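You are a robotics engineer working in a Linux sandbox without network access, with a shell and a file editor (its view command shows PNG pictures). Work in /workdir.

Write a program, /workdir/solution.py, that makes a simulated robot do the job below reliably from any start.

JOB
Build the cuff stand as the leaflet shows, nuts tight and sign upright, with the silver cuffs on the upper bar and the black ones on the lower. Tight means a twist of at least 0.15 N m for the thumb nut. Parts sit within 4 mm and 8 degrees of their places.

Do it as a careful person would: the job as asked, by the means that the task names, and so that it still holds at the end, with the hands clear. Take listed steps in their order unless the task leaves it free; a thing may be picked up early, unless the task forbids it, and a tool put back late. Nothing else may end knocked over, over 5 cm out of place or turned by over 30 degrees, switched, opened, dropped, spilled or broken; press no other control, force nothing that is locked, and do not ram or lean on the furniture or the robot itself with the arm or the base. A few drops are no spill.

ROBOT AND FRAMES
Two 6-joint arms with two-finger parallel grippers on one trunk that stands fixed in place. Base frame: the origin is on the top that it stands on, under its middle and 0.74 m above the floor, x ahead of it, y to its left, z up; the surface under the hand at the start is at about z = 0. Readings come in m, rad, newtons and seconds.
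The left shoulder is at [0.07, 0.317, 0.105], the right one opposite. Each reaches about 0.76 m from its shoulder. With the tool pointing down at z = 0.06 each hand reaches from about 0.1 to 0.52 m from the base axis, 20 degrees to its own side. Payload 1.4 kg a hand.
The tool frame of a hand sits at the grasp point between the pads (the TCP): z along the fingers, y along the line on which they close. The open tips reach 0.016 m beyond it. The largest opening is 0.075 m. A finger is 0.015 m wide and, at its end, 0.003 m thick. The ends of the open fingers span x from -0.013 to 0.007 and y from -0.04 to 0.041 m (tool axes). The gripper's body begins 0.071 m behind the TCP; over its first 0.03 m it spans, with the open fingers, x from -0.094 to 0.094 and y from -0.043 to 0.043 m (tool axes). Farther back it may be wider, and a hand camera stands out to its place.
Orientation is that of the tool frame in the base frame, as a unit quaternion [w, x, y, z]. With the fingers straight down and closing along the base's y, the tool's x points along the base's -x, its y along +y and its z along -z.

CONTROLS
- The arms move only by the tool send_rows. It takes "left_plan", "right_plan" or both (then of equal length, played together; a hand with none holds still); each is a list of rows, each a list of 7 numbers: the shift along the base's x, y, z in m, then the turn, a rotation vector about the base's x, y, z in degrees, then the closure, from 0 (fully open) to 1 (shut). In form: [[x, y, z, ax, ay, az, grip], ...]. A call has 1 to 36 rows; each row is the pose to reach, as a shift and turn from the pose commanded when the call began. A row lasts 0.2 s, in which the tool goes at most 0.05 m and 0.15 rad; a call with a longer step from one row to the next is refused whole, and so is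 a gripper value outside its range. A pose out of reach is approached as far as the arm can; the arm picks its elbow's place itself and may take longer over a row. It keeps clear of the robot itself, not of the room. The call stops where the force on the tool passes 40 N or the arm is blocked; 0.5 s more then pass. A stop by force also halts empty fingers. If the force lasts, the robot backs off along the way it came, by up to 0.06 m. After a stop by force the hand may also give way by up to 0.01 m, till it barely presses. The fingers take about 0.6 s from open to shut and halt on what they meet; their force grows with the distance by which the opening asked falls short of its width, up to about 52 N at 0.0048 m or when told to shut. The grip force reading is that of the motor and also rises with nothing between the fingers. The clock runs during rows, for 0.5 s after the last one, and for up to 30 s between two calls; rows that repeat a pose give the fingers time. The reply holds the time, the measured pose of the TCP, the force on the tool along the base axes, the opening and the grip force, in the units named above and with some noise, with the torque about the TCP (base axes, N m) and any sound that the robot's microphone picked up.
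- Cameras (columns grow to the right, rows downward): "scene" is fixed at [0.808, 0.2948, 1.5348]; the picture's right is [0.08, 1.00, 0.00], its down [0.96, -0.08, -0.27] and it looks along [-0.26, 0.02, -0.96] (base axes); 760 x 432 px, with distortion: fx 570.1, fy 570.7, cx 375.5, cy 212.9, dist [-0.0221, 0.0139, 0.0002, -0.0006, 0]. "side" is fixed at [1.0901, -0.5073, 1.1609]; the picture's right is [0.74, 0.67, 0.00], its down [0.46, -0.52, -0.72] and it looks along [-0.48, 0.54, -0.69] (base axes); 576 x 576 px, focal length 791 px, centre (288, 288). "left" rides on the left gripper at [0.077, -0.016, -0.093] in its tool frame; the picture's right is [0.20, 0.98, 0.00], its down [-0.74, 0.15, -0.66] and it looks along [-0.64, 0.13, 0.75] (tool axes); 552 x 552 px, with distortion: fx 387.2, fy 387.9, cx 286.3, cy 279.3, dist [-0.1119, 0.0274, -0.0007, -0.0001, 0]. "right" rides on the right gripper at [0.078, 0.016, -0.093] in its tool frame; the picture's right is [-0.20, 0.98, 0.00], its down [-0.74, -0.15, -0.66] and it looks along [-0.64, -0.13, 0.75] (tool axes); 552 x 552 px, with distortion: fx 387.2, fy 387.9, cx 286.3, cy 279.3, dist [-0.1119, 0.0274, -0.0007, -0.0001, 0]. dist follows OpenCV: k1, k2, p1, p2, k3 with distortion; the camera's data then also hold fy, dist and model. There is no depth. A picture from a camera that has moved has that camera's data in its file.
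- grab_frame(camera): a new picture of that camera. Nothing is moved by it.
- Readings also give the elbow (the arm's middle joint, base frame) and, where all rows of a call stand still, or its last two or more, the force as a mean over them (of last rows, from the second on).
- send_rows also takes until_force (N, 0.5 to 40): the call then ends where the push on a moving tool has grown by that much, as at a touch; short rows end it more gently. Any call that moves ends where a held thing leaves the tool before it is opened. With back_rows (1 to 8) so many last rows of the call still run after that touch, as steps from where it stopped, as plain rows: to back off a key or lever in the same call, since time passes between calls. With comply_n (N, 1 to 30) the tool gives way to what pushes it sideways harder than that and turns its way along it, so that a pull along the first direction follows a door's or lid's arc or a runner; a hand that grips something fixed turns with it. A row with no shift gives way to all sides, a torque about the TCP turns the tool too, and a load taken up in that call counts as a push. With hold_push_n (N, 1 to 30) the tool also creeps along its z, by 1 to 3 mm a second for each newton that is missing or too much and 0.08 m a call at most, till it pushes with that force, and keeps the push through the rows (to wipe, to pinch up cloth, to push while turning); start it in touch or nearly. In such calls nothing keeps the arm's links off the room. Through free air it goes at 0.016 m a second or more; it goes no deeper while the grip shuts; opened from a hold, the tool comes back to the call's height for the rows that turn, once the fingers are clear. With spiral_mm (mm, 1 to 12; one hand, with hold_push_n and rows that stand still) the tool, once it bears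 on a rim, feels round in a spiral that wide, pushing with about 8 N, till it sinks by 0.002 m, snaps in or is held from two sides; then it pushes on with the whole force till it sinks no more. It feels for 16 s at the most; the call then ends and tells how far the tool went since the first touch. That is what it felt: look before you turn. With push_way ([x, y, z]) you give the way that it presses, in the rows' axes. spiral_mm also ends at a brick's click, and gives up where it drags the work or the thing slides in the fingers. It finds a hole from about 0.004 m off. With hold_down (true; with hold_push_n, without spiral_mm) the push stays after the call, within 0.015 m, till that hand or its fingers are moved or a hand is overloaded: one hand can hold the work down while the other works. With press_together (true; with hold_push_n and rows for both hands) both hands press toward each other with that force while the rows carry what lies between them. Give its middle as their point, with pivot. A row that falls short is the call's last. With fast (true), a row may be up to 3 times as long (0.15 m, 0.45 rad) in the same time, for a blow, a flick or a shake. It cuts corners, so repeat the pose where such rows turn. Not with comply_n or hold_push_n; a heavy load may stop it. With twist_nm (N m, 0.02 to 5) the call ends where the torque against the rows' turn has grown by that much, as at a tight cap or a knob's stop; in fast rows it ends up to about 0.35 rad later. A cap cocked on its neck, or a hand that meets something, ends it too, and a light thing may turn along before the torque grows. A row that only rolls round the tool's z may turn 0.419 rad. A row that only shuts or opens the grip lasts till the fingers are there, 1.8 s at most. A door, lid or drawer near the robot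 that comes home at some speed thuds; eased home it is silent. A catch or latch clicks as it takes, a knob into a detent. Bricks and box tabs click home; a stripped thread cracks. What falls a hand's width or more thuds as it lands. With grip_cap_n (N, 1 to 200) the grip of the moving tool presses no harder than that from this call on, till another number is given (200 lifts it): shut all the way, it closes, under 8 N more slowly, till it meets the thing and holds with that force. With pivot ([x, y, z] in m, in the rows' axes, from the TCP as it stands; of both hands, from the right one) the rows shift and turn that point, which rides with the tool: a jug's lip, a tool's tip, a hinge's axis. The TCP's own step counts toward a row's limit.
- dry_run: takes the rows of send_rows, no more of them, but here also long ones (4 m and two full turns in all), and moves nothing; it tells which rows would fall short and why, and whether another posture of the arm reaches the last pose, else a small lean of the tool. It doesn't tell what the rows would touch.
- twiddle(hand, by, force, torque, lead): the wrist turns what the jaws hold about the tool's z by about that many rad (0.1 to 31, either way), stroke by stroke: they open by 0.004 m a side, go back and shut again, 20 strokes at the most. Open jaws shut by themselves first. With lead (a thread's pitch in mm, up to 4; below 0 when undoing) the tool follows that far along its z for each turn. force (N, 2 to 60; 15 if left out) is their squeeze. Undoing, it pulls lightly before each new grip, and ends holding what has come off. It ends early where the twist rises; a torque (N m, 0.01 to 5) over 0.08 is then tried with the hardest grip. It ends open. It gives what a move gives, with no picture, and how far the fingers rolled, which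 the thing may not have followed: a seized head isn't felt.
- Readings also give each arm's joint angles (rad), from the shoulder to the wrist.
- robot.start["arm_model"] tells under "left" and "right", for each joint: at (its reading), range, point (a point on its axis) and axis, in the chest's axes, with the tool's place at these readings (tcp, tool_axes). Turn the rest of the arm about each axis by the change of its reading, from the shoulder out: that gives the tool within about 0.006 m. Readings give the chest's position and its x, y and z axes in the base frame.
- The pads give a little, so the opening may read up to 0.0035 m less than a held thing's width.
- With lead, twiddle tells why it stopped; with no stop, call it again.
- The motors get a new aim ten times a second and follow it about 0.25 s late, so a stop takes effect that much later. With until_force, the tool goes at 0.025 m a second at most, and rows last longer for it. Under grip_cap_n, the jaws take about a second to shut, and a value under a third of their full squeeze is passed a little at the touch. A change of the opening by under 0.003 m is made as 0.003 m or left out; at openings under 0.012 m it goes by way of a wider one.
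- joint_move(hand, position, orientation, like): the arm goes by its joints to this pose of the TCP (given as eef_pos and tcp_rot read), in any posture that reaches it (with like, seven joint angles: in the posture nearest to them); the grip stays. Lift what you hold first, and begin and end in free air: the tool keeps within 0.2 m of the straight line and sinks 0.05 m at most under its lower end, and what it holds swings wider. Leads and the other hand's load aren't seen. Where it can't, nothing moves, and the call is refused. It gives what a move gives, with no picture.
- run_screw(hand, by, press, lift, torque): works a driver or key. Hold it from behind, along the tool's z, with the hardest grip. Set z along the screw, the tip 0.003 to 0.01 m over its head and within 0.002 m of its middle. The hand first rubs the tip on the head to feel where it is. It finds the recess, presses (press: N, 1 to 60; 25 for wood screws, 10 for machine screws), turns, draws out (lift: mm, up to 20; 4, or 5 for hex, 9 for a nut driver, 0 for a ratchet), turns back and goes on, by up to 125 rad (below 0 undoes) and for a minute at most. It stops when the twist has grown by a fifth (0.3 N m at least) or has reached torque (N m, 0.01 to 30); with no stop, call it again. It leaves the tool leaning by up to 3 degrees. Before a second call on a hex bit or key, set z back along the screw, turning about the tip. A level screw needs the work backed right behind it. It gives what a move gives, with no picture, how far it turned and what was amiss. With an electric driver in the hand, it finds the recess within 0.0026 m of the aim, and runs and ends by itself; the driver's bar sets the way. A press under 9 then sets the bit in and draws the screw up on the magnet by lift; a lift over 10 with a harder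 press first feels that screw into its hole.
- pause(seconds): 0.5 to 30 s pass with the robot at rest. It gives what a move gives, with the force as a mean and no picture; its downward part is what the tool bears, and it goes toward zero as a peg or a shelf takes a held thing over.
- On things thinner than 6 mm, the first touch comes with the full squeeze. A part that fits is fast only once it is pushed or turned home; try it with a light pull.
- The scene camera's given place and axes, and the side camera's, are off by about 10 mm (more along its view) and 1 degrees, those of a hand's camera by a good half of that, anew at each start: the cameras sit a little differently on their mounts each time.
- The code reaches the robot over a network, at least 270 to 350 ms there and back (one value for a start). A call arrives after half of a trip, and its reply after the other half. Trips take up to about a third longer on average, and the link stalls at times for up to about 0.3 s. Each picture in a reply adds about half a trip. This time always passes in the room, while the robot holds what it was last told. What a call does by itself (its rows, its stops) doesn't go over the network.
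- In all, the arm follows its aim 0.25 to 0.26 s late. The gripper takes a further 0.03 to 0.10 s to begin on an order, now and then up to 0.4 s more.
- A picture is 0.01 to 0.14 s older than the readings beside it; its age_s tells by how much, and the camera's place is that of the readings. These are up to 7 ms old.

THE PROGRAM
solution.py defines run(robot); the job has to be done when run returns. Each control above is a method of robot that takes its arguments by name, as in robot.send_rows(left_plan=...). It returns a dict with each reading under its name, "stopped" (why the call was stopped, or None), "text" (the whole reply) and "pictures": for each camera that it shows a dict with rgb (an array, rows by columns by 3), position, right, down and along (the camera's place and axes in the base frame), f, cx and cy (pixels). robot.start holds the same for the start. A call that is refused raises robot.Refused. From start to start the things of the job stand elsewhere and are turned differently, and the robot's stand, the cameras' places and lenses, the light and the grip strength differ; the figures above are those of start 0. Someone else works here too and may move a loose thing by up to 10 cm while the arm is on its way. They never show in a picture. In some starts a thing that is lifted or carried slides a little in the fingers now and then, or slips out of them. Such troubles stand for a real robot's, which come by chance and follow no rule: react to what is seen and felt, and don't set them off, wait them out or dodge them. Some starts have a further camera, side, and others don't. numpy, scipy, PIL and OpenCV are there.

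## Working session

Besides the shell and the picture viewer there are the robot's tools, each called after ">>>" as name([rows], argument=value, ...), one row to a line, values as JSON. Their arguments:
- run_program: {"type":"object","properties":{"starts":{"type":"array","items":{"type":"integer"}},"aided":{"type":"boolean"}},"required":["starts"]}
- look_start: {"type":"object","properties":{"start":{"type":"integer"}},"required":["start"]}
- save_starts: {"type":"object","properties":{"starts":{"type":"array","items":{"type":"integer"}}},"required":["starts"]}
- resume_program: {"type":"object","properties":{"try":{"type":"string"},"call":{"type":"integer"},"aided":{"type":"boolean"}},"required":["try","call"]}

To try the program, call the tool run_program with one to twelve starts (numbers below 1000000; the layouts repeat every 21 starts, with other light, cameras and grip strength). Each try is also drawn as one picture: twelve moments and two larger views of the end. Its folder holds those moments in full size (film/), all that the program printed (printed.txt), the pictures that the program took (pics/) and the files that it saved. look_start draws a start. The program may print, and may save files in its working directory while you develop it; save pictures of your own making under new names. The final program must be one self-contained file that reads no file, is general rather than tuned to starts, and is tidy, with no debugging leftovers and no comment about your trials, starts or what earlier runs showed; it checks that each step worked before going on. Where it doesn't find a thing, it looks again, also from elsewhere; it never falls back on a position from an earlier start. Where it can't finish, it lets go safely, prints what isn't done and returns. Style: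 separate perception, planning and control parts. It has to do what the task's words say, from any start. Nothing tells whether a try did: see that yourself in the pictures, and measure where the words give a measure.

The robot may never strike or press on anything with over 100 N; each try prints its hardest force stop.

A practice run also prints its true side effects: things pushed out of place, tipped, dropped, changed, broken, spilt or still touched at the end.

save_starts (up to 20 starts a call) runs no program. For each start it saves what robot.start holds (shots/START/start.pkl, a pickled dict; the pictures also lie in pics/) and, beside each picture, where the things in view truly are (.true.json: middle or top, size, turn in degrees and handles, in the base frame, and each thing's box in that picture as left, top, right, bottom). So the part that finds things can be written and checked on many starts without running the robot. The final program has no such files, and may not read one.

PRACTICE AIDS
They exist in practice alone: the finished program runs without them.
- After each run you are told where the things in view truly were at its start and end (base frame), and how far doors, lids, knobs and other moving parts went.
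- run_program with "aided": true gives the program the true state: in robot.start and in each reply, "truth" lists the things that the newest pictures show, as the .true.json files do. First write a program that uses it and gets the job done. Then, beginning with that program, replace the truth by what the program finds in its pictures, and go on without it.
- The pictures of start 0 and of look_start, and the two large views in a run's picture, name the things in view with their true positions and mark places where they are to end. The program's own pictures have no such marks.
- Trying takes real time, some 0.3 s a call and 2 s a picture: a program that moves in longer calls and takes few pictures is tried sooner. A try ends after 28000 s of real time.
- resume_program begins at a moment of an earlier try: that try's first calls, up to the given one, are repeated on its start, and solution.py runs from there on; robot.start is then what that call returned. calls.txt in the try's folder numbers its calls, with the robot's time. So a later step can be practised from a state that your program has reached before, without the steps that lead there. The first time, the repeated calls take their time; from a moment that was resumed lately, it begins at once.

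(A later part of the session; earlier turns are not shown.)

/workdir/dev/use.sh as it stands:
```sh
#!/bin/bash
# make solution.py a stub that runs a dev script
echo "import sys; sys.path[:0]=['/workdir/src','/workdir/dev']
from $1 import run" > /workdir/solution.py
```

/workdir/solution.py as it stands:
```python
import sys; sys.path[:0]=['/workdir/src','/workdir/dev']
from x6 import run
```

```bash
cd /workdir; cat src/e3_finding.py; cat dev/t15.py
```

```text
from e2_eyes import *  # dev


# ----------------------------------------------------------------------------------------------
# Perception: finding things anywhere on the table by their colours, in a picture from above
# ----------------------------------------------------------------------------------------------

# Brightness, redness and yellowness against the board's (logarithms), and how much each varies.
MATERIALS = {
    'board': ((-0.1, 0.0, 0.0), (0.3, 0.045, 0.05)),
    'pale wood': ((0.05, 0.19, 0.16), (0.25, 0.05, 0.06)),
    'dark wood': ((-0.35, 0.4, 0.2), (0.3, 0.07, 0.08)),
    'velvet': ((-0.47, 0.88, -0.2), (0.4, 0.2, 0.13)),
    'brass': ((-0.15, 0.23, 0.54), (0.45, 0.06, 0.14)),
    'glare': ((0.6, 0.08, 0.1), (0.15, 0.07, 0.2)),
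    'black': ((-0.8, 0.1, -0.02), (0.25, 0.05, 0.06)),
    'silver': ((-0.1, 0.1, -0.01), (0.25, 0.04, 0.06)),
}
GLOSSY = ('brass', 'pale wood')

# How a kind looks from above as it lies. Patches are (material, weight, x range, y range in mm) at that height;
# the look repeats after period degrees, tells the turn to within doubt degrees, and a clear score is not chance.
Look = namedtuple('Look', 'height period doubt clear patches')


def post_look(body):
    half = body / 2
    return Look(0.018, 360, 4, 0.66, [('dark wood', 1, (-half, half), (-9, 9)),
                                      ('brass', 0.5, (half + 2, half + SPIGOT + 4), (-4, 4))])


LOOKS = {
    BASE: Look(0.026, 180, 2.5, 0.66, [('dark wood', 1, (-99, 99), (-77, 77))]),
    BAR: Look(0.03, 180, 3, 0.66, [('velvet', 1, (-112, -19), (-22, 22)), ('velvet', 1, (19, 112), (-22, 22)),
                                   ('dark wood', 0.3, (-15, 15), (-22, 22))]),
    TALL_POST: post_look(TALL_BODY),
    SHORT_POST: post_look(SHORT_BODY),
    BLACK_CUFF: Look(0.04, 180, 12, 0.5, [('black', 1, (-22, 22), (-31, 31))]),
    SILVER_CUFF: Look(0.04, 180, 12, 0.45, [('silver', 1, (-22, 22), (-31, 31))]),
    HOLDER: Look(0.014, 180, 8, 0.33, [('pale wood', 1, (-29, 29), (-19, 19))]),
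    NUT: Look(0.012, 1, 0.1, 0.5, [('brass', 1, (-10, 10), (-10, 10))]),
}
Find = namedtuple('Find', 'score T')


class Overview:
    """A picture, laid out as a map of the table that tells of each spot what it seems made of."""
    CELL, CORNER, CELLS = 0.0025, np.array([0.0, -0.3]), (310, 530)

    def __init__(self, picture, camera):
        self.camera = camera
        self.picture = picture.shrunk(min(1.0, camera[2, 3] / picture.focal[0] / 0.002), picture.rgb)
        red, green, blue = np.moveaxis(np.log(cv2.GaussianBlur(self.picture.rgb, (0, 0), 1.0) + 8), 2, 0)
        self.tones = np.dstack([(red + green + blue) / 3, red - green, green - blue])
        self.open = np.ones(red.shape, np.float32)
        self.spots = self.CORNER + self.CELL * np.moveaxis(np.indices(self.CELLS), 0, 2)
        self.shares = {}

    def pixels(self, points):
        return self.picture.project(carry(inverse(self.camera), points))

    def plan(self, image, z):
        """An image of the picture's size as a map of the level z, with zeros out of view."""
        pixels = self.pixels(np.dstack([self.spots, np.full(self.CELLS, z)]))
        return np.float32(sample(image, pixels) * self.picture.contains(pixels, 0))

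    def stencil(self, xs, ys, yaw, radius, grow=0):
        """How much of each cell about the origin a turned rectangle (mm) covers."""
        cell = self.CELL / MM
        u, v = np.indices((2 * int(radius / cell) + 1,) * 2) - int(radius / cell)
        x, y = cell * (u * np.cos(yaw) + v * np.sin(yaw)), cell * (v * np.cos(yaw) - u * np.sin(yaw))
        inside = np.min([x - xs[0], xs[1] - x, y - ys[0], ys[1] - y], axis=0) + grow
        return np.float32(np.clip(inside / cell + 0.5, 0, 1))

    def peak(self, scores, yaws):
        k, i, j = np.unravel_index(scores.argmax(), scores.shape)
        return Find(scores[k, i, j], shift(*self.spots[i, j]) @ turn(Z, yaws[k]))

    def find_board(self):
        """The rectangle that is greenest against its surroundings."""
        seen, redness = self.plan(self.open, BOARD_TOP), self.plan(self.tones[..., 1], BOARD_TOP)
        least = np.percentile(redness[seen > 0.5], 8)
        green = np.float32(np.clip(1 - (redness - least) / 0.07, -1, 1) * seen)
        yaws, scores = np.arange(75, 105.1) * DEG, []
        for yaw, scale in itertools.product(yaws, (0.975, 1, 1.025, 1.05)):
            ends = np.array([-scale, scale])
            inner, outer = (self.stencil(414 * ends, 164 * ends, yaw, 510, grow) for grow in (0, 25))
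            rim = outer - inner
            scores.append(cv2.filter2D(green, -1, inner / inner.sum() - rim / rim.sum(), borderType=cv2.BORDER_CONSTANT))
        best = self.peak(np.array(scores) / 2, yaws.repeat(4))
        return best._replace(T=shift(z=BOARD_TOP) @ best.T)

    def hide(self, outlines, margin=0.0):
        """Leaves out of account what lies within each set of points."""
        for points in outlines:
            ahead = carry(inverse(self.camera), points)
            if (ahead[:, 2] > 0.02).all():
                hull = cv2.convexHull(np.int32(np.round(self.picture.project(ahead))))
                cv2.fillConvexPoly(self.open, hull, 0)
                cv2.polylines(self.open, [hull], True, 0, 1 + round(2 * margin * self.picture.focal[0] / ahead[:, 2].mean()))

    def sort_colours(self, board):
        """Tells the materials apart by their colours against the board's; False if too little of it shows."""
        spots = self.pixels(carry(board, np.mgrid[-0.4:0.4:0.01, -0.15:0.15:0.01, :1].reshape(3, -1).T))
        spots = spots[self.picture.contains(spots) & (sample(self.open, spots) > 0.5)]
        if len(spots) < 60:
            return False
        tones = sample(self.tones, spots)
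        tones = self.tones - np.median(tones[tones[:, 1] < np.percentile(tones[:, 1], 15) + 0.05], axis=0)
        grey = np.log(self.picture.rgb.mean(2) + 8)
        grain = np.sqrt(cv2.GaussianBlur((grey - cv2.GaussianBlur(grey, (0, 0), 1.3)) ** 2, (0, 0), 1.5))
        likely = {name: (1 + (((tones - mean) / deviation) ** 2).sum(2) / 6) ** -4.5
                  for name, (mean, deviation) in MATERIALS.items()}
        total = sum(likely.values()) + 0.01
        self.shares = {name: np.float32((likely[name] + (name in GLOSSY) * likely['glare']) / total) for name in likely}
        for name in ('black', 'silver'):
            self.shares[name] *= np.clip(grain / 0.06 - 0.7, 0, 1)
        return True

    def scores(self, kind, yaws, level=BOARD_TOP):
        """For each turn and spot, how well the kind's patches are filled, less what spills round them."""
        look = LOOKS[kind]
        radius = max(np.hypot(np.abs(xs).max(), np.abs(ys).max()) for _, _, xs, ys in look.patches) + 14
        on_base = level > BOARD_TOP + BASE_HEIGHT / 2
        weight = sum(share for material, share, _, _ in look.patches if not (on_base and material == 'dark wood'))
        scores = np.zeros((len(yaws), *self.CELLS), np.float32)
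        for material in sorted({patch[0] for patch in look.patches}):
            plan = self.plan(self.shares[material] * self.open, level + look.height)
            patches = [patch[1:] for patch in look.patches if patch[0] == material]
            for k, yaw in enumerate(yaws):
                inner, near, far = ([self.stencil(xs, ys, yaw, radius, grow) for _, xs, ys in patches]
                                    for grow in (0, 3, 12))
                rim = np.max(far, axis=0) - np.max(near, axis=0)
                kernel = sum(share * (area / area.sum() - rim / rim.sum()) for (share, _, _), area in zip(patches, inner))
                scores[k] += cv2.filter2D(plan, -1, kernel / weight, borderType=cv2.BORDER_CONSTANT)
        return scores * self.amid_board() if kind is HOLDER else scores

    def amid_board(self):
        """For each spot, how surely the board lies all round it; the holder has the table's colour."""
        bare = self.plan(self.open * (1 - self.shares['pale wood']), BOARD_TOP)
        ring = self.stencil((-65, 65), (-65, 65), 0, 70) - self.stencil((-40, 40), (-40, 40), 0, 70)
        share = cv2.filter2D(bare, -1, ring) / (cv2.filter2D(self.plan(self.open, BOARD_TOP), -1, ring) + 1)
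        return np.clip((share - 0.6) / 0.15, 0, 1)

    def find(self, kind, ground, shunned):
        """The likeliest pose of such a thing on the ground (the board or the base), away from the shunned places."""
        yaws = np.arange(0, LOOKS[kind].period, 5 if kind.shape.radius > 0.1 else 10) * DEG
        beyond = -0.015 if kind is HOLDER else 0.13 if ground.kind is BOARD else 0.03
        aside = np.abs((self.spots - ground.T[:2, 3]) @ ground.T[:2, :2])
        allowed = (aside < ground.kind.shape.corners.max(0)[:2] + beyond).all(2)
        for place in shunned:
            allowed &= np.linalg.norm(self.spots - place[:2], axis=2) > 0.02
        level = BOARD_TOP + BASE_HEIGHT * (ground.kind is BASE)
        score, T = self.peak(self.scores(kind, yaws, level) * allowed, yaws)
        return Find(score, shift(z=level) @ T @ kind.rest)

    def find_again(self, kind, T):
        """The best find close to a pose, or None if a thing there would be partly hidden or does not lie as usual."""
        pixels, lying = self.pixels(carry(T, kind.shape.points)), T @ inverse(kind.rest)
        odd = abs(lying[2, 2]) < 0.7 if kind is NUT else abs(lying[2, 0]) > 0.7
        odd |= T[2, 3] - kind.rest[2, 3] > BOARD_TOP + BASE_HEIGHT / 2
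        if odd or (sample(self.open, pixels) * self.picture.contains(pixels)).mean() < 0.97:
            return None
        yaws = [heading(lying[:3, 0])]
        near = np.linalg.norm(self.spots - lying[:2, 3], axis=2) < 0.03
        score, T = self.peak(np.where(near, self.scores(kind, yaws), -1), yaws)
        return Find(score, shift(z=BOARD_TOP) @ T @ kind.rest)


class Scout:
    """Keeps stock of the loose things, with the scene camera and the hand camera."""
    BALL = unit(np.array(list(itertools.product((-1, 0, 1), repeat=3))))

    def __init__(self, robot, belief):
        self.robot, self.belief = robot, belief
        self.mistakes, self.board_score = [], 0.25
        belief.place(belief.scene, Picture(robot.start['pictures']['scene']).given_pose, spread((8, 8, 12), 0.8))

    def scene_picture(self):
        return Picture(self.robot.grab_frame(camera='scene')['pictures']['scene'])

    def overview(self, picture, camera, leave_out):
        """The picture's map without the robot and the bodies to leave out; None if it shows too little."""
        belief = self.belief
        view = Overview(picture, belief.where(camera))
        links, thick = belief.arm.link_balls(belief.true_postures(belief.posture))
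        hand = carry(belief.where(belief.hand), np.vstack([PALM_BALLS[:, :3], opened_fingers(belief.opening)]))
        centres, radii = np.vstack([carry(belief.stand, links), hand]), np.r_[thick, PALM_BALLS[:, 3], FINGER_BALLS[:, 3]]
        view.hide(centres[:, None] + radii[:, None, None] * self.BALL, 0.012 if camera is belief.scene else 0.003)
        if belief.board.state == MISSING or (camera is belief.scene and self.board_score < 0.45):
            board = view.find_board()
            note_find('board', board)  # dev
            if board.score > self.board_score:
                self.board_score = board.score
                self.sight(belief.board, board.T, camera, 1)
        if belief.board.state == MISSING:
            return None
        view.hide(carry(T, solid.corners) for shape, T in belief.fixtures() for solid in shape.solids)
        for body in leave_out:
            self.hide(view, body)
        return view if view.sort_colours(belief.board.T) else None

    def hide(self, view, body):
        view.hide([carry(self.belief.where(body), solid.corners) for solid in body.kind.shape.solids], 0.003)

    def sight(self, body, T, camera, turn_doubt):
        """Takes in that the camera shows the body lying at T, which is as uncertain as the camera's own place."""
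        belief = self.belief
        belief.place(body, T, level_spread(T, (100, 100, 0.3), (0.25, 0.25, turn_doubt)), state=SIGHTED)
        frame = belief.between(camera, body)
        ray, information = unit(inverse(frame.T)[:3, 3]), np.zeros((6, 6))
        information[:3, :3] = (np.eye(3) - np.outer(ray, ray)) / 0.004 ** 2
        belief.observe(frame, frame.T, information)

    def missing(self):
        return [body for body in self.belief.stock if body.state == MISSING]

    def search(self, picture, camera, strictness=1.0):
        """Looks in the picture for each thing that is missing; for what has fallen, on the base as well."""
        belief = self.belief
        for ground in (belief.board, belief.base) if belief.base.state == SURE else (belief.board,):
            wanted = [body for body in self.missing() if ground is belief.board or body.fallen and body.kind.weight]
            known = [body for body in belief.things() if body.state != MISSING and body not in (belief.board, ground)]
            view = self.overview(picture, camera, known) if wanted else None
            for body in wanted if view else []:
                look = LOOKS[body.kind]
                find = view.find(body.kind, ground, [place for kind, place in self.mistakes if kind is body.kind])
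                note_find(body.name, find)  # dev
                if find.score > strictness * look.clear:
                    self.sight(body, find.T, camera, look.doubt)
                    self.hide(view, body)

    def give_up_on(self, body):
        """The body is not where it was thought to be. Only the base, with all on it, is still kept clear of."""
        belief = self.belief
        self.mistakes.append((body.kind, belief.where(body)[:3, 3]))
        belief.attach(body, None)
        body.state, body.T, body.fallen = MISSING, body.T if body is belief.base else None, True

    def notice_moves(self):
        """Looks with the scene camera whether loose things have been moved, and if so, where to."""
        belief, picture, moved = self.belief, self.scene_picture(), []
        riders = [body for body in belief.things() if body.parent not in (None, belief.holder)]
        view = self.overview(picture, belief.scene, riders)
        for body in belief.stock if view else []:
            loose = body.state == SURE and body.parent is None and body is not belief.holder
            find = loose and view.find_again(body.kind, body.T)
            if find:
                before, body.sighting = body.sighting or Find(LOOKS[body.kind].clear, body.T), find
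                if find.score < 0.6 * before.score or np.linalg.norm((find.T - before.T)[:2, 3]) > 0.013:
                    print('   MOVED?', body.name, round(before.score, 2), round(find.score, 2), (find.T - before.T)[:2, 3] * 1000)  # dev
                    body.state, self.mistakes = MISSING, []
                    moved.append(body)
        if moved:
            self.search(picture, belief.scene)
        for body in moved:
            body.state = SIGHTED


def note_find(name, find):  # dev
    print('      find', name, '%.2f' % find.score, np.round(find.T[:2, 3], 3), round(heading(find.T[:3, 0]) / DEG))  # dev
"""finder on the saved starts: only the misses (-) and false finds (X) are listed"""
import os; os.environ['OMP_NUM_THREADS']=os.environ['OPENBLAS_NUM_THREADS']='1'
from aid import *
import e3_finding; from e3_finding import *
from truth import start,things
from p1 import layout
from g_control import read_pose
import time; cv2.setNumThreads(1)
def setup(s):
    class R: pass
    r=R(); d=r.start=start(s); arm=Arm(d['arm_model']['left'],np.array(d['chest position'])); b=Belief(arm,arm.backward(read_pose(d)),read_pose(d,'right'))
    return b,Scout(r,b),Picture(d['pictures']['scene'])
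def truths(s):
    L=true_poses(things(s))
    for k in (s%21,s%21+21,s%21+63,s%21+84):
        if os.path.exists('../shots/%d'%k): L+=true_poses(things(k))
    return L
if __name__=='__main__':
  for s in map(int,sys.argv[1:]):
    b,sc,pic=setup(s); F=[]; e3_finding.note_find=lambda n,f:F.append((n,f)); sc.search(pic,b.scene); L=truths(s); o='%3d'%s
    err=lambda kind,T:min([np.linalg.norm((T-U)[:2,3])*1000 for k,U in L if KINDS[k] is kind],default=-1)
    o+=' board %.0f e%.0f'%(F[0][1].score*100,err(BOARD,F[0][1].T))
    for (n,f),x in zip(F[1:],b.stock):
        e=err(x.kind,f.T); ok=x.state!=MISSING
        if x.kind is HOLDER: o+=' H%.0f%s'%(f.score*100,'' if e<45 else 'x')
        if not ok or e>45: o+=' %s%s %.0f%s'%('X' if ok else '-',n[:7].replace(' ',''),f.score*100,'' if e>45 else '(right)')
    print(o,flush=True)
```

```bash
cd /workdir; cat src/i_job.py
```

```text
from h_skills import *  # dev


# ----------------------------------------------------------------------------------------------
# The job. Each step can be begun again after trouble, and goes on from how things then stand
# ----------------------------------------------------------------------------------------------

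TRIES = 6
LOOKOUTS = [(0.3, -0.22, 0), (0.3, 0.28, 0), (0.33, 0.03, 0)]  # spots to look toward, from the arm's foot
PLACE_TOLERANCE, TURN_TOLERANCE = 0.004, 8 * DEG


class Job(Worker):
    def __init__(self, robot):
        super().__init__(robot)
        self.first_picture = Picture(robot.start['pictures']['scene'])
        self.fitted = {'base': self.belief.base}

    # Knowing where things are

    def survey(self):
        self.scout.search(self.first_picture, self.belief.scene)
        posture = self.hand.posture
        self.hand.follow([np.r_[max(posture[0], -20 * DEG), posture[1:]]], pace=0.6)
        self.take_stock()

    def take_stock(self):
        """Makes sure of where each loose thing lies, looking from place after place for what is missing."""
        belief, scout = self.belief, self.scout
        self.confirm_sighted()
        scout.mistakes = []
        for strictness, lookout in itertools.product((1, 0.55), LOOKOUTS):
            if scout.missing():
                self.look_toward(belief.arm.foot + lookout, 0.3)
                scout.search(scout.scene_picture(), belief.scene, strictness)
                scout.search(self.eyes.picture, belief.camera, strictness)
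                self.confirm_sighted()
        for body in scout.missing():
            if body is not belief.holder or belief.sign.parent is body:
                raise Trouble(f'a {body.name} is nowhere to be found')

    def confirm_sighted(self):
        """Takes a closer look at all that was only sighted; at the base first, which tells the arm's errors best."""
        belief = self.belief
        while belief.base.state != MISSING:
            waiting = [body for body in belief.stock if body.state == SIGHTED]
            if not waiting:
                break
            body = min(waiting, key=lambda body: (body is not belief.base, apart(belief.where(body), self.hand.T)[0]))
            for distance in (0.22, 0.19):
                if body.state == SIGHTED:
                    self.look_at(body, distance)
                    self.recognise(body)
            if body.state == SIGHTED:
                self.scout.give_up_on(body)
            for other in waiting if belief.base.state == SURE else []:
                close = other.state == SIGHTED and apart(belief.where(other), belief.where(belief.camera))[0] < 0.3
                if close and self.eyes.share_in_view(other) > 0.85:
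                    self.recognise(other)
        for body in belief.stock:
            if body.fallen and body.kind.rolls and body.state == SURE:
                body.fallen = False
                self.look_at(body, 0.17, along=2 * belief.where(body)[:3, 0])
                self.eyes.see_lying(body)

    def recognise(self, body):
        sign, before = self.belief.sign, self.belief.snapshot()
        if self.eyes.recognise(body) and (sign.parent is not body or body.kind is BASE or self.eyes.see(sign)):
            body.state = SURE
        else:
            self.belief.restore(before)

    def loose(self, kind):
        return [body for body in self.belief.things() if body.kind is kind and body not in self.fitted.values()]

    # Getting ready

    def place_base(self):
        planner = self.planner
        for _ in range(4):
            self.take_stock()
            if planner.handy(self.belief.base.T):
                return
            plan = planner.base_move()
            if plan.grasp:
                return self.carry_base(plan)
            self.drag_base(planner.base_drag())
        raise Trouble('there is no way to turn the base')

    def shift_part(self, body, plan):
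        self.take(body, plan.grasp)
        self.set_down(plan.way)
        self.confirm_sighted()

    def make_room(self):
        """Lays aside the parts that are hard to get at, or will be once the stand has grown."""
        base, planner = self.belief.base, self.planner
        self.take_stock()
        last_steps = {step.kind: (ways, built) for step, ways, built in imagined(base.T) if step.kind is not SIGN}
        for kind, (ways, built) in last_steps.items():
            for body in self.loose(kind):
                later = planner.room(body).plus(built)
                if planner.take_strain(body, later) > 5:
                    plan = planner.regrasp(kind, body.T, ways, planner.room(body), later)
                    plan = plan if plan.cost < 7 else min(plan, planner.rescue(body, later), key=lambda plan: plan.cost)
                    print('aside', body.name, planner.take_strain(body, later), plan.cost)  # dev
                    if plan.grasp:
                        self.shift_part(body, plan)

    # The leaflet's steps

    def fetch(self, step):
        """Takes up a part for the step in a grasp that serves it, if need be by laying it down once."""
        belief, planner = self.belief, self.planner
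        for turn_count in range(4):
            self.take_stock()
            ways = [belief.where(self.fitted[step.seat]) @ step.way @ twin for twin in step.kind.twins]
            parts = [(body, belief.where(body), planner.room(body)) for body in self.loose(step.kind)]
            plan, body = best_of((planner.transfer(step.kind, T, ways, room), body) for body, T, room in parts)
            print('direct', plan.cost)  # dev
            if step.kind is not SIGN and plan.cost > 4 + 3 * turn_count:
                detour, other = best_of((planner.regrasp(step.kind, T, ways, room, room), body) for body, T, room in parts)
                print('detour', detour.cost)  # dev
                if not (plan.grasp or detour.grasp):
                    detour, other = best_of((planner.rescue(body, room), body) for body, _, room in parts)
                    print('detour rescue', detour.cost)  # dev
                if detour.cost + 1 < plan.cost:
                    self.shift_part(other, detour)
                    continue
            if plan.grasp:
                return self.take(body, plan.grasp)
            break
        raise Trouble(f'there is no way to take the {step.name}')

    def put_on(self, step):
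        seat = self.fitted[step.seat]
        if not (self.held and self.held.kind is step.kind):
            self.fetch(step)
        way = self.way_on(seat, step.way)
        (self.slide_on if isinstance(step.kind, Cuff) else self.insert)(seat, way)
        if step.kind is NUT:
            self.start_thread(seat, way)
        self.leave_on(step)

    def leave_on(self, step):
        self.fitted[step.name] = self.held
        self.let_go(step.way[-1], step.kind.play, self.fitted[step.seat])

    def misfit(self, step):
        """How far a fitted part is seen to be from its place, as a share of what the job allows."""
        body, seat = self.fitted[step.name], self.fitted[step.seat]
        for distance in (None, 0.17, 0.22):
            if distance:
                self.look_at(body, distance)
            self.look_at_seat(seat, 0.5)
            if self.eyes.share_in_view(body) > 0.2 and self.eyes.see(body, spread((6, 6, 8), 8)):
                break
        else:
            self.scout.give_up_on(self.fitted.pop(step.name))
            raise Trouble(f'the {step.name} is not on the stand')
        body.state, off = SURE, motion_between(step.way[-1], body.T)
        print('fitted', off * np.repeat([1000, 57.3], 3))  # dev
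        if isinstance(step.kind, Cuff):
            return max(abs(off[0]) / PLACE_TOLERANCE, abs(off[3]) / TURN_TOLERANCE)
        if np.hypot(*off[:2]) > 0.006:
            self.belief.attach(self.fitted.pop(step.name), None)
            raise Trouble(f'the {step.name} has missed its place')
        return 0.0 if step.kind is NUT else off[2] / PLACE_TOLERANCE

    def adjust(self, step):
        """Takes hold of a part that sits amiss, and puts it right."""
        belief, body, seat = self.belief, self.fitted[step.name], self.fitted[step.seat]
        ways = [belief.where(seat) @ step.way[-2:]]
        plan = self.planner.transfer(step.kind, belief.where(body), ways, self.planner.room(body))
        if not plan.grasp:
            raise Trouble(f'the {step.name} sits amiss and is out of reach')
        self.grab(body, plan.grasp)
        try:
            self.sight_in(seat, 0.5)
            self.hang(seat, step.way) if isinstance(step.kind, Cuff) else self.push_home(seat, step.way[-1])
        finally:
            self.leave_on(step)

    def fit(self, step):
        if step.name not in self.fitted:
            self.put_on(step)
        for allowed in (0.65, 0.65, 1.0):
            if self.misfit(step) < allowed:
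                break
            self.adjust(step)
        else:
            raise Trouble(f'the {step.name} does not sit right')
        if step.kind is NUT:
            self.screw_down(self.fitted[step.name], self.fitted[step.seat])

    def inspect(self):
        """Looks once more at the parts that no nut holds, and puts right what has shifted."""
        for step in LEAFLET[::-1]:
            if step.kind is SIGN or isinstance(step.kind, Cuff):
                self.fit(step)

    # The whole

    def steps(self):
        return [('finding the parts', self.survey), ('placing the base', self.place_base), ('making room', self.make_room),
                *((step.name, functools.partial(self.fit, step)) for step in LEAFLET), ('last check', self.inspect)]

    def recover(self):
        self.back_out()
        try:
            self.confirm_sighted()
            self.put_back()
        except Trouble:
            self.back_out()

    def attempt(self, name, action):
        """Tries a step till it has worked; tells whether it has."""
        for count in range(TRIES):
            try:
                if count:
                    self.recover()
                action()
                return True
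            except Trouble as trouble:
                print(f'{name}: {trouble}')
                import traceback, sys; traceback.print_exc(file=sys.stdout)  # dev
        return False

    def withdraw(self):
        """Frees the hand and raises it, well away from the stand."""
        self.recover()
        base = self.belief.base
        right_of_arm = base.T is not None and base.T[1, 3] < self.belief.arm.foot[1]
        self.travel(np.r_[(-35 if right_of_arm else 45) * DEG, Router.RAISED[1:]])

    def do(self):
        """Does the job as far as it can; gives the names of the steps that are not done."""
        steps = self.steps()
        while steps and self.attempt(*steps[0]):
            del steps[0]
        self.attempt('withdrawing', self.withdraw)
        return [name for name, _ in steps]


def run(robot):
    undone = Job(robot).do()
    print('Not done: ' + ', '.join(undone) if undone else 'The cuff stand is built.')
```

```bash
cd /workdir; cat src/h_skills.py
```

```text
from g_control import *  # dev


# ----------------------------------------------------------------------------------------------
# Control: the skills, each of which looks before it acts and checks afterwards
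# ----------------------------------------------------------------------------------------------

# Places (mm) to try around the aim: along the hand camera's view, where it is least sure, and across.
PROBES = np.array([(0, 0), (-2, 0), (2, 0), (0, 1.5), (0, -1.5), (-4, 0), (4, 0), (0, 0), (-2, 1.5), (2, -1.5), (2, 1.5),
                   (-2, -1.5)])
NUT_OPENING = 0.035
STIFF, TIGHT = 0.12, 0.3  # N m beyond the wrist's own friction


class Worker:
    def __init__(self, robot):
        arm = Arm(robot.start['arm_model']['left'], np.array(robot.start['chest position']))
        self.belief = Belief(arm, arm.backward(read_pose(robot.start)), read_pose(robot.start, 'right'))
        self.eyes, self.scout = Eyes(robot, self.belief), Scout(robot, self.belief)
        self.planner, self.hand = Planner(self.belief), Hand(robot, self.belief)
        self.held = self.grasp = None
        self.way_out, self.out_opening = [], None

    # Getting about

    def held_balls(self):
        return self.held.balls if self.held else None

    def tool_for(self, T, seat=None):
        """The tool's pose that puts the held part at T, in the world or on a seat."""
        return (T if seat is None else self.belief.where(seat) @ T) @ inverse(self.held.T)

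    def travel(self, posture, opening=None):
        if np.isnan(posture).any():
            raise Trouble('a pose is out of reach')
        route = self.planner.route(self.hand.posture, posture, max(self.belief.opening, opening or 0), self.held_balls())
        self.way_out = []
        self.hand.trim *= 0
        self.hand.follow(route, self.held.kind.pace if self.held else 0.95, opening)

    def come_near(self, T, opening=None):
        """Travels to where work among the things begins, and makes sure that none has been moved to there."""
        self.travel(self.hand.posture_for(T), opening)
        self.scout.notice_moves()
        for body in self.belief.stock:
            if body.state == SIGHTED and apart(body.T, T)[0] < 0.2:
                raise Trouble(f'the {body.name} seems to have been moved')

    def back_out(self):
        """After trouble: forgets a part that has been lost, and goes back the way the hand came."""
        hand, way = self.hand, self.way_out
        if self.held:
            hand.grip(0, hand.squeeze)
            if self.belief.opening < 0.3 * self.grasp.width:
                self.scout.give_up_on(self.held)
                self.held, self.belief.load = None, 0.0
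        if way:
            nearest = np.argmin([np.dot(apart(hand.T, T), (1, 0.1)) for T in way])
            self.way_out = []
            hand.line(*way[nearest:], opening=None if self.held else self.out_opening)
        if self.held is self.belief.base:
            self.release_base(self.belief.where(self.held))

    # Looking

    def look(self, *bodies):
        """Takes a picture, learns the arm's errors from it, and tells for each body whether it shows."""
        belief, eyes = self.belief, self.eyes
        eyes.snap()
        if not self.held and belief.opening > 0.03:
            eyes.see_fingers()
        if belief.base.state == SURE and belief.base not in bodies and eyes.share_in_view(belief.base) > 0.15:
            eyes.see(belief.base)
        return [eyes.see(body) for body in bodies]

    def look_toward(self, point, distance, body=None, **view):
        self.travel(self.planner.viewpoint(point, self.hand.posture, distance, body, self.held_balls(), **view))
        self.look()

    def look_at(self, body, distance=0.2, **view):
        self.look_toward(carry(self.belief.where(body), body.kind.shape.corners.mean(0)), distance, body, **view)

    def look_at_seat(self, seat, degrees):
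        """Looks at a seat, or at its post and bar, which may have shifted in their play by about so much."""
        belief = self.belief
        post = seat.parent if seat.kind is BAR else seat
        parts = [post, *(body for body in belief.things() if body.kind is BAR and body.parent is post)]
        if isinstance(post.kind, Post):
            for body in parts:
                belief.loosen(body, spread(0.05, degrees if body is post else (0, 0, degrees)))
        return any(self.look(*parts[::-1]))

    def doubt(self, body):
        """A thing may not be as it was believed to be, so it has to be looked at anew."""
        self.belief.loosen(body, level_spread(self.belief.where(body), (12, 12, 0), (0, 0, 5)))
        body.state, body.fallen = SIGHTED, True

    def distrust(self, body, complaint):
        self.doubt(body)
        raise Trouble(complaint)

    # Taking and letting go

    def grab(self, body, grasp):
        """Closes the fingers on a part."""
        belief, hand = self.belief, self.hand
        if self.held:
            raise Trouble(f'the {self.held.name} is still in the hand')
        before = belief.where(body)
        self.come_near(before @ grasp.T @ shift(z=-BACK_OFF), grasp.opening)
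        self.look()
        if not self.eyes.see_lying(body) and self.eyes.share_in_view(body) > 0.2:
            self.distrust(belief.holder if body.parent is belief.holder else body, f'the {body.name} is not where it was')
        if apart(before, belief.where(body))[1] > 35 * DEG or not self.planner.can_take(body, grasp):
            raise Trouble(f'the {body.name} lies otherwise than it seemed')
        self.way_out, self.out_opening = [hand.wanted], grasp.opening
        hand.settle(belief.where(body) @ grasp.T @ shift(z=-0.02), 1.5 * MM, 1)
        hand.line(belief.where(body) @ grasp.T)
        hand.grip(0, body.kind.squeeze)
        if not -0.005 < belief.opening - grasp.width < 0.002:
            self.distrust(body, f'the fingers did not close on the {body.name}')
        belief.attach(body, belief.hand)
        self.held, self.grasp, belief.load = body, grasp, body.kind.weight
        belief.loosen(body, self.in_fingers((0.5, 3, 0.5), (3, 0.5, 3)))
        self.square(1)

    def take(self, body, grasp):
        """Grips a part, lifts it a little, and sees how it sits in the fingers."""
        self.grab(body, grasp)
        self.way_out = [shift(z=LIFT) @ self.hand.wanted]
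        self.hand.line(*self.way_out)
        self.look()
        self.check_hold()

    def square(self, degrees):
        """Takes in that closing has brought the held part square between the pads, to within so much."""
        frame = self.belief.between(self.belief.hand, self.held) @ self.grasp.T
        self.belief.observe(frame, pose(), np.linalg.inv(spread((500, 0.4, 500), (degrees, 500, degrees))))

    def in_fingers(self, shifts_mm, turns_deg):
        """A spread of the held part that is given in the tool's axes."""
        A = adjoint(inverse(self.held.T))
        return A @ spread(shifts_mm, turns_deg) @ A.T

    def check_hold(self):
        """Finds in the last picture how the held part sits, allowing for a slide."""
        self.belief.loosen(self.held, self.in_fingers(*self.held.kind.creep))
        if not any(self.eyes.see(self.held, self.in_fingers((4 * k, 0.3, 4 * k), (k, 6 * k, k))) for k in (1, 3)):
            raise Trouble(f'the {self.held.name} does not show in the fingers')
        if self.held.kind.flat:
            self.square(0.35)

    def let_go(self, T, covariance, seat=None):
        """Opens the fingers a little, leaving the part at T, and backs them away."""
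        belief, hand, body = self.belief, self.hand, self.held
        self.held, belief.load = None, 0.0
        belief.place(body, T, covariance, seat)
        self.way_out, self.out_opening = [hand.wanted @ shift(z=-0.035)], min(self.grasp.width + LET_GO, FULL_OPENING)
        hand.grip(self.out_opening)
        hand.line(*self.way_out)

    def set_down(self, way):
        hand, body = self.hand, self.held
        self.come_near(self.tool_for(way[0]))
        self.look()
        self.check_hold()
        self.way_out = [hand.wanted]
        hand.settle(self.tool_for(shift(z=0.005) @ way[-1]), 1.5 * MM, 1)
        hand.line(self.tool_for(shift(z=-0.001) @ way[-1]))
        self.let_go(way[-1], level_spread(way[-1], (2.5, 2.5, 0.3), (0.3, 0.3, 3)))
        self.look()
        if not self.eyes.see_lying(body):
            self.doubt(body)

    def put_back(self):
        """Frees the hand: the sign goes back into its holder, another part to a free place."""
        belief = self.belief
        if self.held is belief.sign:
            self.insert(belief.holder, self.way_on(belief.holder, INTO_HOLDER))
            self.let_go(INTO_HOLDER[-1], SIGN.play, belief.holder)
        elif self.held:
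            self.set_down(self.planner.lay_down(self.held, self.grasp))

    # Moving the base

    def dip_into_base(self, grasp, aside=0.0):
        """Lowers the fingertips into the base's holes, so far aside from the aim; tells how deep they are."""
        hand, base = self.hand, self.belief.base
        aim = grasp.T @ shift(x=aside)
        for height in (0.004, -0.008):
            if not self.look(base)[0]:
                self.distrust(base, 'the base is not where it was')
            self.way_out, self.out_opening = [shift(z=0.03) @ base.T @ aim], grasp.opening
            (hand.settle if height > 0 else hand.line)(shift(z=height) @ base.T @ aim)
        print('sunk', (base.T @ aim - hand.T)[2, 3])  # dev
        return (base.T @ aim - hand.T)[2, 3]

    def drag_base(self, plan):
        hand, base = self.hand, self.belief.base
        self.come_near(shift(z=0.03) @ base.T @ plan.grasp.T, 0.0)
        if self.dip_into_base(plan.grasp) < 0.003:
            raise Trouble('the fingertips did not get into the hole of the base')
        start, pull, moved = hand.T, (plan.way[-1] - plan.way[0])[:3, 3], 0
        for lead in (0.02 * unit(pull) + 0.002 * Z, 0):
            hand.line(pose(pull - moved + lead) @ hand.wanted)
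            moved = (hand.T - start)[:3, 3] * [1, 1, 0]
        print('dragged', moved, pull)  # dev
        hand.line(pose(moved) @ start)
        self.release_base(pose(moved) @ base.T)

    def carry_base(self, plan):
        belief, hand, base, grasp = self.belief, self.hand, self.belief.base, plan.grasp
        self.come_near(shift(z=0.03) @ base.T @ grasp.T, grasp.opening)
        for aside in (0, 0, 1.5 * MM, -1.5 * MM):
            self.dip_into_base(grasp, aside)
            hand.grip(0, BASE.squeeze)
            if abs(belief.opening - grasp.width) < 0.003:
                break
            hand.line(*self.way_out, opening=grasp.opening)
        else:
            raise Trouble('the fingertips did not get into the holes of the base')
        belief.attach(base, belief.hand)
        self.held, self.grasp, belief.load = base, grasp, BASE.weight
        tools = [self.tool_for(T) for T in plan.way]
        self.way_out = tools[-2::-1]
        hand.line(tools[1])
        hand.line(*tools[2:-1], pace=0.5)
        hand.line(shift(z=0.001) @ tools[-1])
        self.release_base(plan.way[-1])

    def release_base(self, T):
        """Takes the fingertips out of the base, which stands at about T, and finds it anew."""
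        belief, hand, base = self.belief, self.hand, self.belief.base
        if self.held:
            self.held, belief.load = None, 0.0
            hand.line(shift(z=-0.001) @ hand.wanted, opening=HOLE_OPENING)
        level = shift(*T[:2, 3], BOARD_TOP) @ turn(Z, heading(T[:3, 0])) @ BASE.rest
        belief.place(base, level, spread((4, 4, 0.3), (0.2, 0.2, 3)))
        self.way_out = []
        hand.line(shift(z=0.04) @ hand.wanted)
        if not self.look(base)[0]:
            self.distrust(base, 'the base is not where it was put')

    # Fitting parts; ways are in the seat's axes

    def way_on(self, seat, way):
        """That twin of a way which suits the held part as it sits in the fingers."""
        at = self.belief.where(seat)
        return inverse(at) @ self.planner.way_for(self.held, [at @ way @ twin for twin in self.held.kind.twins])

    def shortfall(self, seat, place):
        """How far the held part is from a place on the seat."""
        return (inverse(self.belief.where(seat)) @ self.belief.where(self.held) - place)[:3, 3]

    def sight_in(self, seat, degrees=0.2):
        """Looks at the held part and its seat together."""
        seen = self.look_at_seat(seat, degrees)
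        self.check_hold()
        return seen

    def approach(self, seat, way):
        """Brings the held part to the start of its way. A bar halts beside it first, as it hides its post from there."""
        belief, eyes, start = self.belief, self.eyes, self.tool_for(way[0], seat)
        self.come_near(self.planner.beside(start, self.held, seat) if self.held.kind is BAR else start)
        if not self.sight_in(seat, 1):
            if eyes.share_in_view(seat) > 0.15 or (eyes.share_in_view(belief.base) > 0.15 and not eyes.see(belief.base)):
                self.distrust(seat if seat.parent is None else belief.base, f'the {seat.name} is not where it was')
        self.planner.way_for(self.held, [belief.where(seat) @ way])
        self.out_opening = None
        if self.held.kind is BAR:
            self.hand.line(self.tool_for(way[0], seat))

    def line_up(self, seat, place, within, tries=3):
        """Brings the held part to a place in free air; tells whether it is seen to be there."""
        for _ in range(tries):
            self.hand.settle(self.tool_for(place, seat), 0.6 * within, 2)
            self.sight_in(seat)
            print('off', self.shortfall(seat, place) * 1000, motion_between(self.belief.where(seat) @ place, self.belief.where(self.held))[3:] / DEG)  # dev
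            if np.linalg.norm(self.shortfall(seat, place)) < within:
                return True
        return False

    def insert(self, seat, way):
        """Lowers the held part into or over its seat, trying places around the aim till it enters."""
        hand, (above, near, _, home) = self.hand, way[:4]
        travel = near[2, 3] - home[2, 3] - 0.003
        probe = min(0.005, travel + 0.0005)
        self.approach(seat, way)
        across = unit((inverse(self.belief.where(seat)) @ hand.T)[:3, 1] * [1, 1, 0])
        for ahead, aside in 0.7 * PROBES[:, ::-1] if self.held.kind is SIGN else PROBES:
            off = pose((ahead * np.cross(Z, across) + aside * across) * MM)
            self.way_out = [self.tool_for(off @ above, seat)]
            self.line_up(seat, off @ near, 1.5 * MM)
            inside = shift(z=-0.003 - probe) @ off @ near
            hand.line(self.tool_for(inside, seat), pace=0.1)
            print('entered', ahead, aside, self.shortfall(seat, inside) * 1000)  # dev
            if self.shortfall(seat, inside)[2] < probe / 2 and self.push_home(seat, off @ home) < max(travel / 2, 0.002):
                return
            hand.line(self.tool_for(shift(z=0.002) @ off @ near, seat))
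        raise Trouble(f'the {self.held.name} does not go in')

    def push_home(self, seat, home):
        """Lowers a part that has entered by small steps, stopping where it sticks; tells how high it has stayed."""
        height = self.shortfall(seat, home)[2]
        for _ in range(2):
            for aim in np.linspace(height, -0.003, int(max(height, 0) / 0.009) + 2)[1:]:
                self.hand.line(self.tool_for(shift(z=aim) @ home, seat), pace=0.2)
                if self.shortfall(seat, home)[2] > aim + 0.004:
                    break
            self.sight_in(seat, 0.5)
            height = self.shortfall(seat, home)[2]
            print('home', self.shortfall(seat, home) * 1000)  # dev
            if height < 0.002:
                break
        self.hand.line(self.tool_for(shift(z=height - 0.001) @ home, seat))
        return height

    def slide_on(self, bar, way):
        """Slides the held cuff over the end of a bar to its place."""
        self.approach(bar, way)
        self.way_out = [self.tool_for(place, bar) for place in way[3::-1]]
        for place in way[1:3]:
            if not self.line_up(bar, place, 0.0025):
                raise Trouble(f'the {self.held.name} does not slide on')
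        self.hang(bar, way)

    def hang(self, bar, way):
        """Centres the cuff round the bar, as it would roll from anywhere else, and lowers it till it all but hangs."""
        self.line_up(bar, way[-2], 1.2 * MM, 4)
        self.hand.settle(self.tool_for(shift(z=0.0015) @ way[-1], bar), 0.6 * MM, 2)

    def start_thread(self, post, way):
        self.hand.line(*(self.tool_for(place, post) for place in way[4:]), pace=0.6, push=2)

    def screw_down(self, nut, post):
        """Turns a nut down its stud, stroke by stroke, till it sits on the bar and bears the twist."""
        belief, hand = self.belief, self.hand
        (stroke, door), twists, stiff = self.planner.nut_stroke(nut), [], False
        descent = shift(z=-PITCH * MM * (len(stroke) - 1) * STROKE_STEP / (2 * np.pi))
        home = (post.kind.body + BAR_WIDTH + NUT_HEIGHT / 2) * MM

        def tools(first, last):
            return pose(belief.where(nut)[:3, 3]) @ stroke[np.linspace(first, last, abs(last - first) // 3 + 2, dtype=int)]

        def find_nut(degrees):
            belief.loosen(nut, spread((0.15, 0.15, 0.5), 0.1))
            self.look_at_seat(post, degrees)
            if not self.eyes.see(nut, spread((3, 3, 2), 2)):
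                raise Trouble(f'the {nut.name} does not show on its stud')

        self.travel(hand.posture_for(tools(door, door)[0] @ shift(z=-0.03)), NUT_OPENING)
        find_nut(1)
        self.way_out, self.out_opening = [*tools(0, door), hand.wanted], NUT_OPENING
        hand.line(tools(door, door)[0])
        hand.line(*tools(door, 0), pace=0.95)
        for count in range(round(1.5 * THREAD * MM / -descent[2, 3])):
            if stiff or count % 4 == 0:
                find_nut(1)
                print('STROKE', count, nut.T[:3, 3] * 1000, home, np.round(twists, 2))  # dev
                hand.line(tools(0, 0)[0])
            down = nut.T[2, 3] < home + 0.002
            if down and (stiff or not twists) and self.bears_twist(belief.where(nut)[:3, 3], twists):
                break
            hand.squeeze = NUT.squeeze
            hand.line(*tools(0, len(stroke) - 1), pace=0.95, opening=0, push=1)
            twists.append(hand.reply['left_torque'][2])
            stiff = twists[-1] > np.median(twists) + STIFF or nut.T[2, 3] < home - 0.001
            nut.T = nut.T if stiff else descent @ nut.T
            hand.line(*tools(len(stroke) - 1, 0), pace=0.95, opening=NUT_OPENING)
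        else:
            raise Trouble(f'the {nut.name} does not get tight')
        hand.line(*tools(0, door), pace=0.95, opening=NUT_OPENING)
        hand.line(hand.wanted @ shift(z=-0.03))

    def bears_twist(self, centre, free_twists):
        """With the hardest grip, twists the nut on by small steps; tells whether it has stood firm."""
        hand, friction = self.hand, np.median(free_twists) if len(free_twists) > 3 else 0.1
        hand.grip(0)
        for _ in range(12):
            hand.line(pose(centre) @ turn(Z, -2 * DEG) @ pose(-centre) @ hand.wanted)
            if hand.reply['left_torque'][2] > friction + TIGHT:
                return True
        hand.grip(NUT_OPENING)
        return False
```

```bash
cd /workdir; sed -i "s/HOLDER: Look(0.014, 180, 8, 0.33,/HOLDER: Look(0.014, 180, 8, 0.24,/" src/e3_finding.py; cd dev; (timeout 560 python3 t15.py 30 52 67 $(seq 0 24) > /tmp/a.txt &  timeout 560 python3 t15.py $(seq 25 29) $(seq 31 39) $(seq 60 66) $(seq 68 75) > /tmp/b.txt; wait); cat /tmp/a.txt /tmp/b.txt
```

```text
 30 board 46 e31 -base 54(right) -shortp 42(right) -silver 40(right) -silver 40(right) H37x Xsign's 37
 52 board 45 e37 -base 55(right) -shortp 60(right) Xsilver 54 -silver 35 H22x -sign's 22 Xnut 64
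 67 board 38 e17 -tallpo 22 -shortp 31 -silver 24 H23 -sign's 23(right)
  0 board 69 e12 H52
  1 board 62 e25 -bar 54(right) -bar 54(right) H43 -nut 30
  2 board 64 e28 H37
  3 board 56 e25 -base 55(right) -blackc 21 H39 -nut 49(right) -nut 49(right)
  4 board 56 e34 H47
  5 board 62 e9 -tallpo 54 H47
  6 board 63 e-1 H50
  7 board 56 e14 H43
  8 board 60 e0 H53
  9 board 58 e17 -bar 48(right) -blackc 20 H39 -nut 44
 10 board 54 e33 -base 53 -blackc 43(right) -blackc 43(right) H37
 11 board 66 e49 -base 16 Xbar 83 Xbar 67 Xtallpo 82 Xshortp 81 Xsilver 60 H35x Xsign's 35 Xnut 81 Xnut 62
 12 board 56 e23 H54
 13 board 59 e17 -base 57 H42 -nut 10
 14 board 61 e18 H42
 15 board 63 e27 -base 61 -bar 39(right) H41 -nut 12
 16 board 61 e4 -base 20 H48
 17 board 60 e11 H54
 18 board 57 e10 -base 46 -blackc 30(right) H43 -nut 44
 19 board 59 e4 -base 50 H43
 20 board 61 e32 -base 44 -bar 63(right) -blackc 31 H39
 21 board 67 e31 H55
 22 board 64 e25 -base 59 -bar 36(right) H46 -nut 16
 23 board 67 e21 H52
 24 board 59 e20 -base 55(right) -bar 60(right) H39 -nut 19
 25 board 52 e19 -tallpo 48 H38
 26 board 62 e10 H55
 27 board 64 e-1 H47
 28 board 56 e13 -tallpo 54 H55
 29 board 57 e25 H55
 31 board 57 e20 -base 26 H28x Xsign's 28
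 32 board 61 e3 -base 60(right) -bar 52(right) H39 -nut 8
 33 board 56 e40 H43
 34 board 59 e21 -bar 49(right) -bar 49(right) -blackc 42(right) H49 -nut 33
 35 board 67 e9 H48
 36 board 65 e6 -base 28 -bar 39 H35 -nut 8
 37 board 59 e13 -base 50(right) -bar 64(right) H44 -nut 36
 38 board 58 e10 H51
 39 board 60 e15 -base 45 H42
 60 board 60 e15 -base 46(right) -bar 64(right) -bar 64(right) H39
 61 board 56 e20 -base 52(right) H42
 62 board 61 e11 -base 58(right) -bar 52(right) -blackc 14 H43
 63 board 66 e30 Xsilver 59 H44
 64 board 63 e29 -base 64(right) -bar 41(right) H54 -nut 19
 65 board 63 e11 -tallpo 54 H48
 66 board 58 e9 -bar 50(right) H38 -nut 50(right) -nut 50(right)
 68 board 67 e0 H41
 69 board 64 e-1 H52
 70 board 56 e34 H46
 71 board 61 e6 H47
 72 board 58 e7 -base 44 -blackc 22 H33 -nut 27
 73 board 50 e43 Xbase 85 Xbar 84 -bar 66 -blackc 42 -blackc 42 H43 Xnut 83
 74 board 64 e21 -base 22(right) -bar 62(right) H37 -nut 21(right)
 75 board 60 e20 H45
```

```bash
cd /workdir; cat dev/simall.sh; bash dev/simall.sh 2 10 2>&1 | tail -12; bash dev/use.sh x3; cat solution.py; cat dev/x3.py
```

```text
#!/bin/bash
cd /workdir; printf '%s\n' "$@" | xargs -P2 -n3 python3 dev/sim.py 2>&1 | sort -n | sed -e 's/sunk 0.0 //; s/@first_/@1/g; s/@second_/@2/g; s/_cuff//g; s/_post//g; s/lower_/l/g; s/upper_/u/g; s/inf \//\//g'
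2 OK | r 0.27 brg -2 rel 47 968s cpu 60s | carry 7.8 @sign 0.4 @short /2.2 0.9 @tall /2.9 1.1 @lbar 1.1 @ubar /3.2 2.4 @lnut 0.7 @unut 1.2 @1silver 2.3 @2silver /3.2 2.1 @1black /2.7 1.8 @2black /2.8 2.1 
10 OK | r 0.27 brg 1 rel 56 904s cpu 27s | carry 13.4 @sign 0.3 @short /2.7 1.3 @tall 5.0 /2.3 1.1 @lbar 1.0 @ubar 3.7 @lnut 0.8 @unut 1.3 @1silver 1.8 @2silver /2.9 2.0 @1black 2.2 @2black 4.5 /5.0 
import sys; sys.path[:0]=['/workdir/src','/workdir/dev']
from x3 import run
from drv import *
def run(raw): main(raw)
```

>>> run_program(starts=[52,67], aided=true)

```text
start 52: the program ran to its end; ended at 1513 s after 728 calls; force stops 0; side effects: none; picture: runs/043_start52/film.png
truly, at the start (base frame, m): stand base middle [0.249, 0.336, 0.022], turned 90.0 degrees; short post middle [0.266, 0.564, 0.019], turned -71.0 degrees; velvet bar middle [0.203, 0.066, 0.032], turned 90.0 degrees; black polish cuff middle [0.412, 0.152, 0.04], turned -179.0 degrees; black polish cuff middle [0.294, 0.188, 0.04], turned -78.0 degrees; tall post middle [0.196, 0.607, 0.019], turned -15.0 degrees; velvet bar middle [0.276, -0.021, 0.032], turned 97.0 degrees; silver cuff middle [0.407, 0.613, 0.04], turned -89.0 degrees; silver cuff middle [0.439, 0.726, 0.04], turned 50.0 degrees; cream sign middle [0.405, 0.405, 0.037], turned 90.0 degrees; thumb nut middle [0.392, 0.074, 0.015], turned -179.0 degrees; thumb nut middle [0.302, 0.483, 0.015], turned -17.0 degrees; sign holder middle [0.405, 0.405, 0.016], turned 90.0 degrees; green work board middle [0.309, 0.335, 0.005], turned 90.0 degrees; boxed cuff middle [0.185, -0.345, 0.034], turned 180.0 degrees; boxed cuff middle [0.185, -0.44, 0.034], turned 180.0 degrees
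truly, at the end (base frame, m): stand base middle [0.337, 0.358, 0.022], turned -46.0 degrees; short post middle [0.321, 0.343, 0.084], turned -45.0 degrees; velvet bar middle [0.375, 0.395, 0.203], turned -45.0 degrees; black polish cuff middle [0.412, 0.152, 0.04], turned -179.0 degrees; black polish cuff middle [0.294, 0.188, 0.04], turned -78.0 degrees; tall post middle [0.375, 0.395, 0.126], turned -46.0 degrees; velvet bar middle [0.322, 0.343, 0.118], turned 135.0 degrees; silver cuff middle [0.407, 0.613, 0.04], turned -89.0 degrees; silver cuff middle [0.316, 0.664, 0.04], turned 101.0 degrees; cream sign middle [0.292, 0.314, 0.048], turned 134.0 degrees; thumb nut middle [0.321, 0.343, 0.147], turned -159.0 degrees; thumb nut middle [0.303, 0.483, 0.015], turned -17.0 degrees; boxed cuff middle [0.185, -0.345, 0.034], turned 180.0 degrees; boxed cuff middle [0.185, -0.44, 0.034], turned 180.0 degrees
FAILED at upper nut troubles 15 False

start 67: the program ran to its end; ended at 1741 s after 704 calls; force stops 0; side effects: cs nut0 on the floor; picture: runs/043_start67/film.png
truly, at the start (base frame, m): stand base middle [0.247, 0.471, 0.022], turned 90.0 degrees; short post middle [0.262, 0.7, 0.019], turned -72.0 degrees; velvet bar middle [0.199, 0.238, 0.032], turned 74.0 degrees; black polish cuff middle [0.368, 0.223, 0.04], turned 65.0 degrees; black polish cuff middle [0.405, 0.136, 0.04], turned 126.0 degrees; tall post middle [0.192, 0.742, 0.019], turned -16.0 degrees; velvet bar middle [0.293, 0.201, 0.032], turned 90.0 degrees; silver cuff middle [0.404, 0.348, 0.04], turned 42.0 degrees; silver cuff middle [0.29, 0.818, 0.04], turned -157.0 degrees; cream sign middle [0.402, 0.542, 0.037], turned 90.0 degrees; thumb nut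 middle [0.435, 0.487, 0.015], turned -91.0 degrees; thumb nut middle [0.451, 0.731, 0.015], turned -87.0 degrees; cuff stand leaflet middle [-0.039, 0.736, 0.133], turned 79.0 degrees; boxed cuff middle [0.185, -0.34, 0.034], turned 180.0 degrees; boxed cuff middle [0.185, -0.245, 0.034], turned 180.0 degrees; green work board middle [0.307, 0.471, 0.005], turned 90.0 degrees
truly, at the end (base frame, m): stand base middle [0.28, 0.444, 0.022], turned -19.0 degrees; short post middle [0.273, 0.423, 0.084], turned -18.0 degrees; velvet bar middle [0.273, 0.423, 0.118], turned 162.0 degrees; black polish cuff middle [0.368, 0.223, 0.04], turned 65.0 degrees; black polish cuff middle [0.405, 0.136, 0.04], turned 126.0 degrees; tall post middle [0.297, 0.493, 0.126], turned -18.0 degrees; velvet bar middle [0.297, 0.493, 0.203], turned 164.0 degrees; silver cuff middle [0.381, 0.622, 0.04], turned 97.0 degrees; silver cuff middle [0.29, 0.818, 0.04], turned -157.0 degrees; cream sign middle [0.39, 0.544, 0.036], turned 84.0 degrees; thumb nut middle [0.545, 0.317, -0.729], turned 77.0 degrees; thumb nut middle [0.273, 0.423, 0.147], turned -88.0 degrees; boxed cuff middle [0.185, -0.34, 0.034], turned 180.0 degrees; boxed cuff middle [0.185, -0.245, 0.034], turned 180.0 degrees
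FAILED at upper nut troubles 14 False
```

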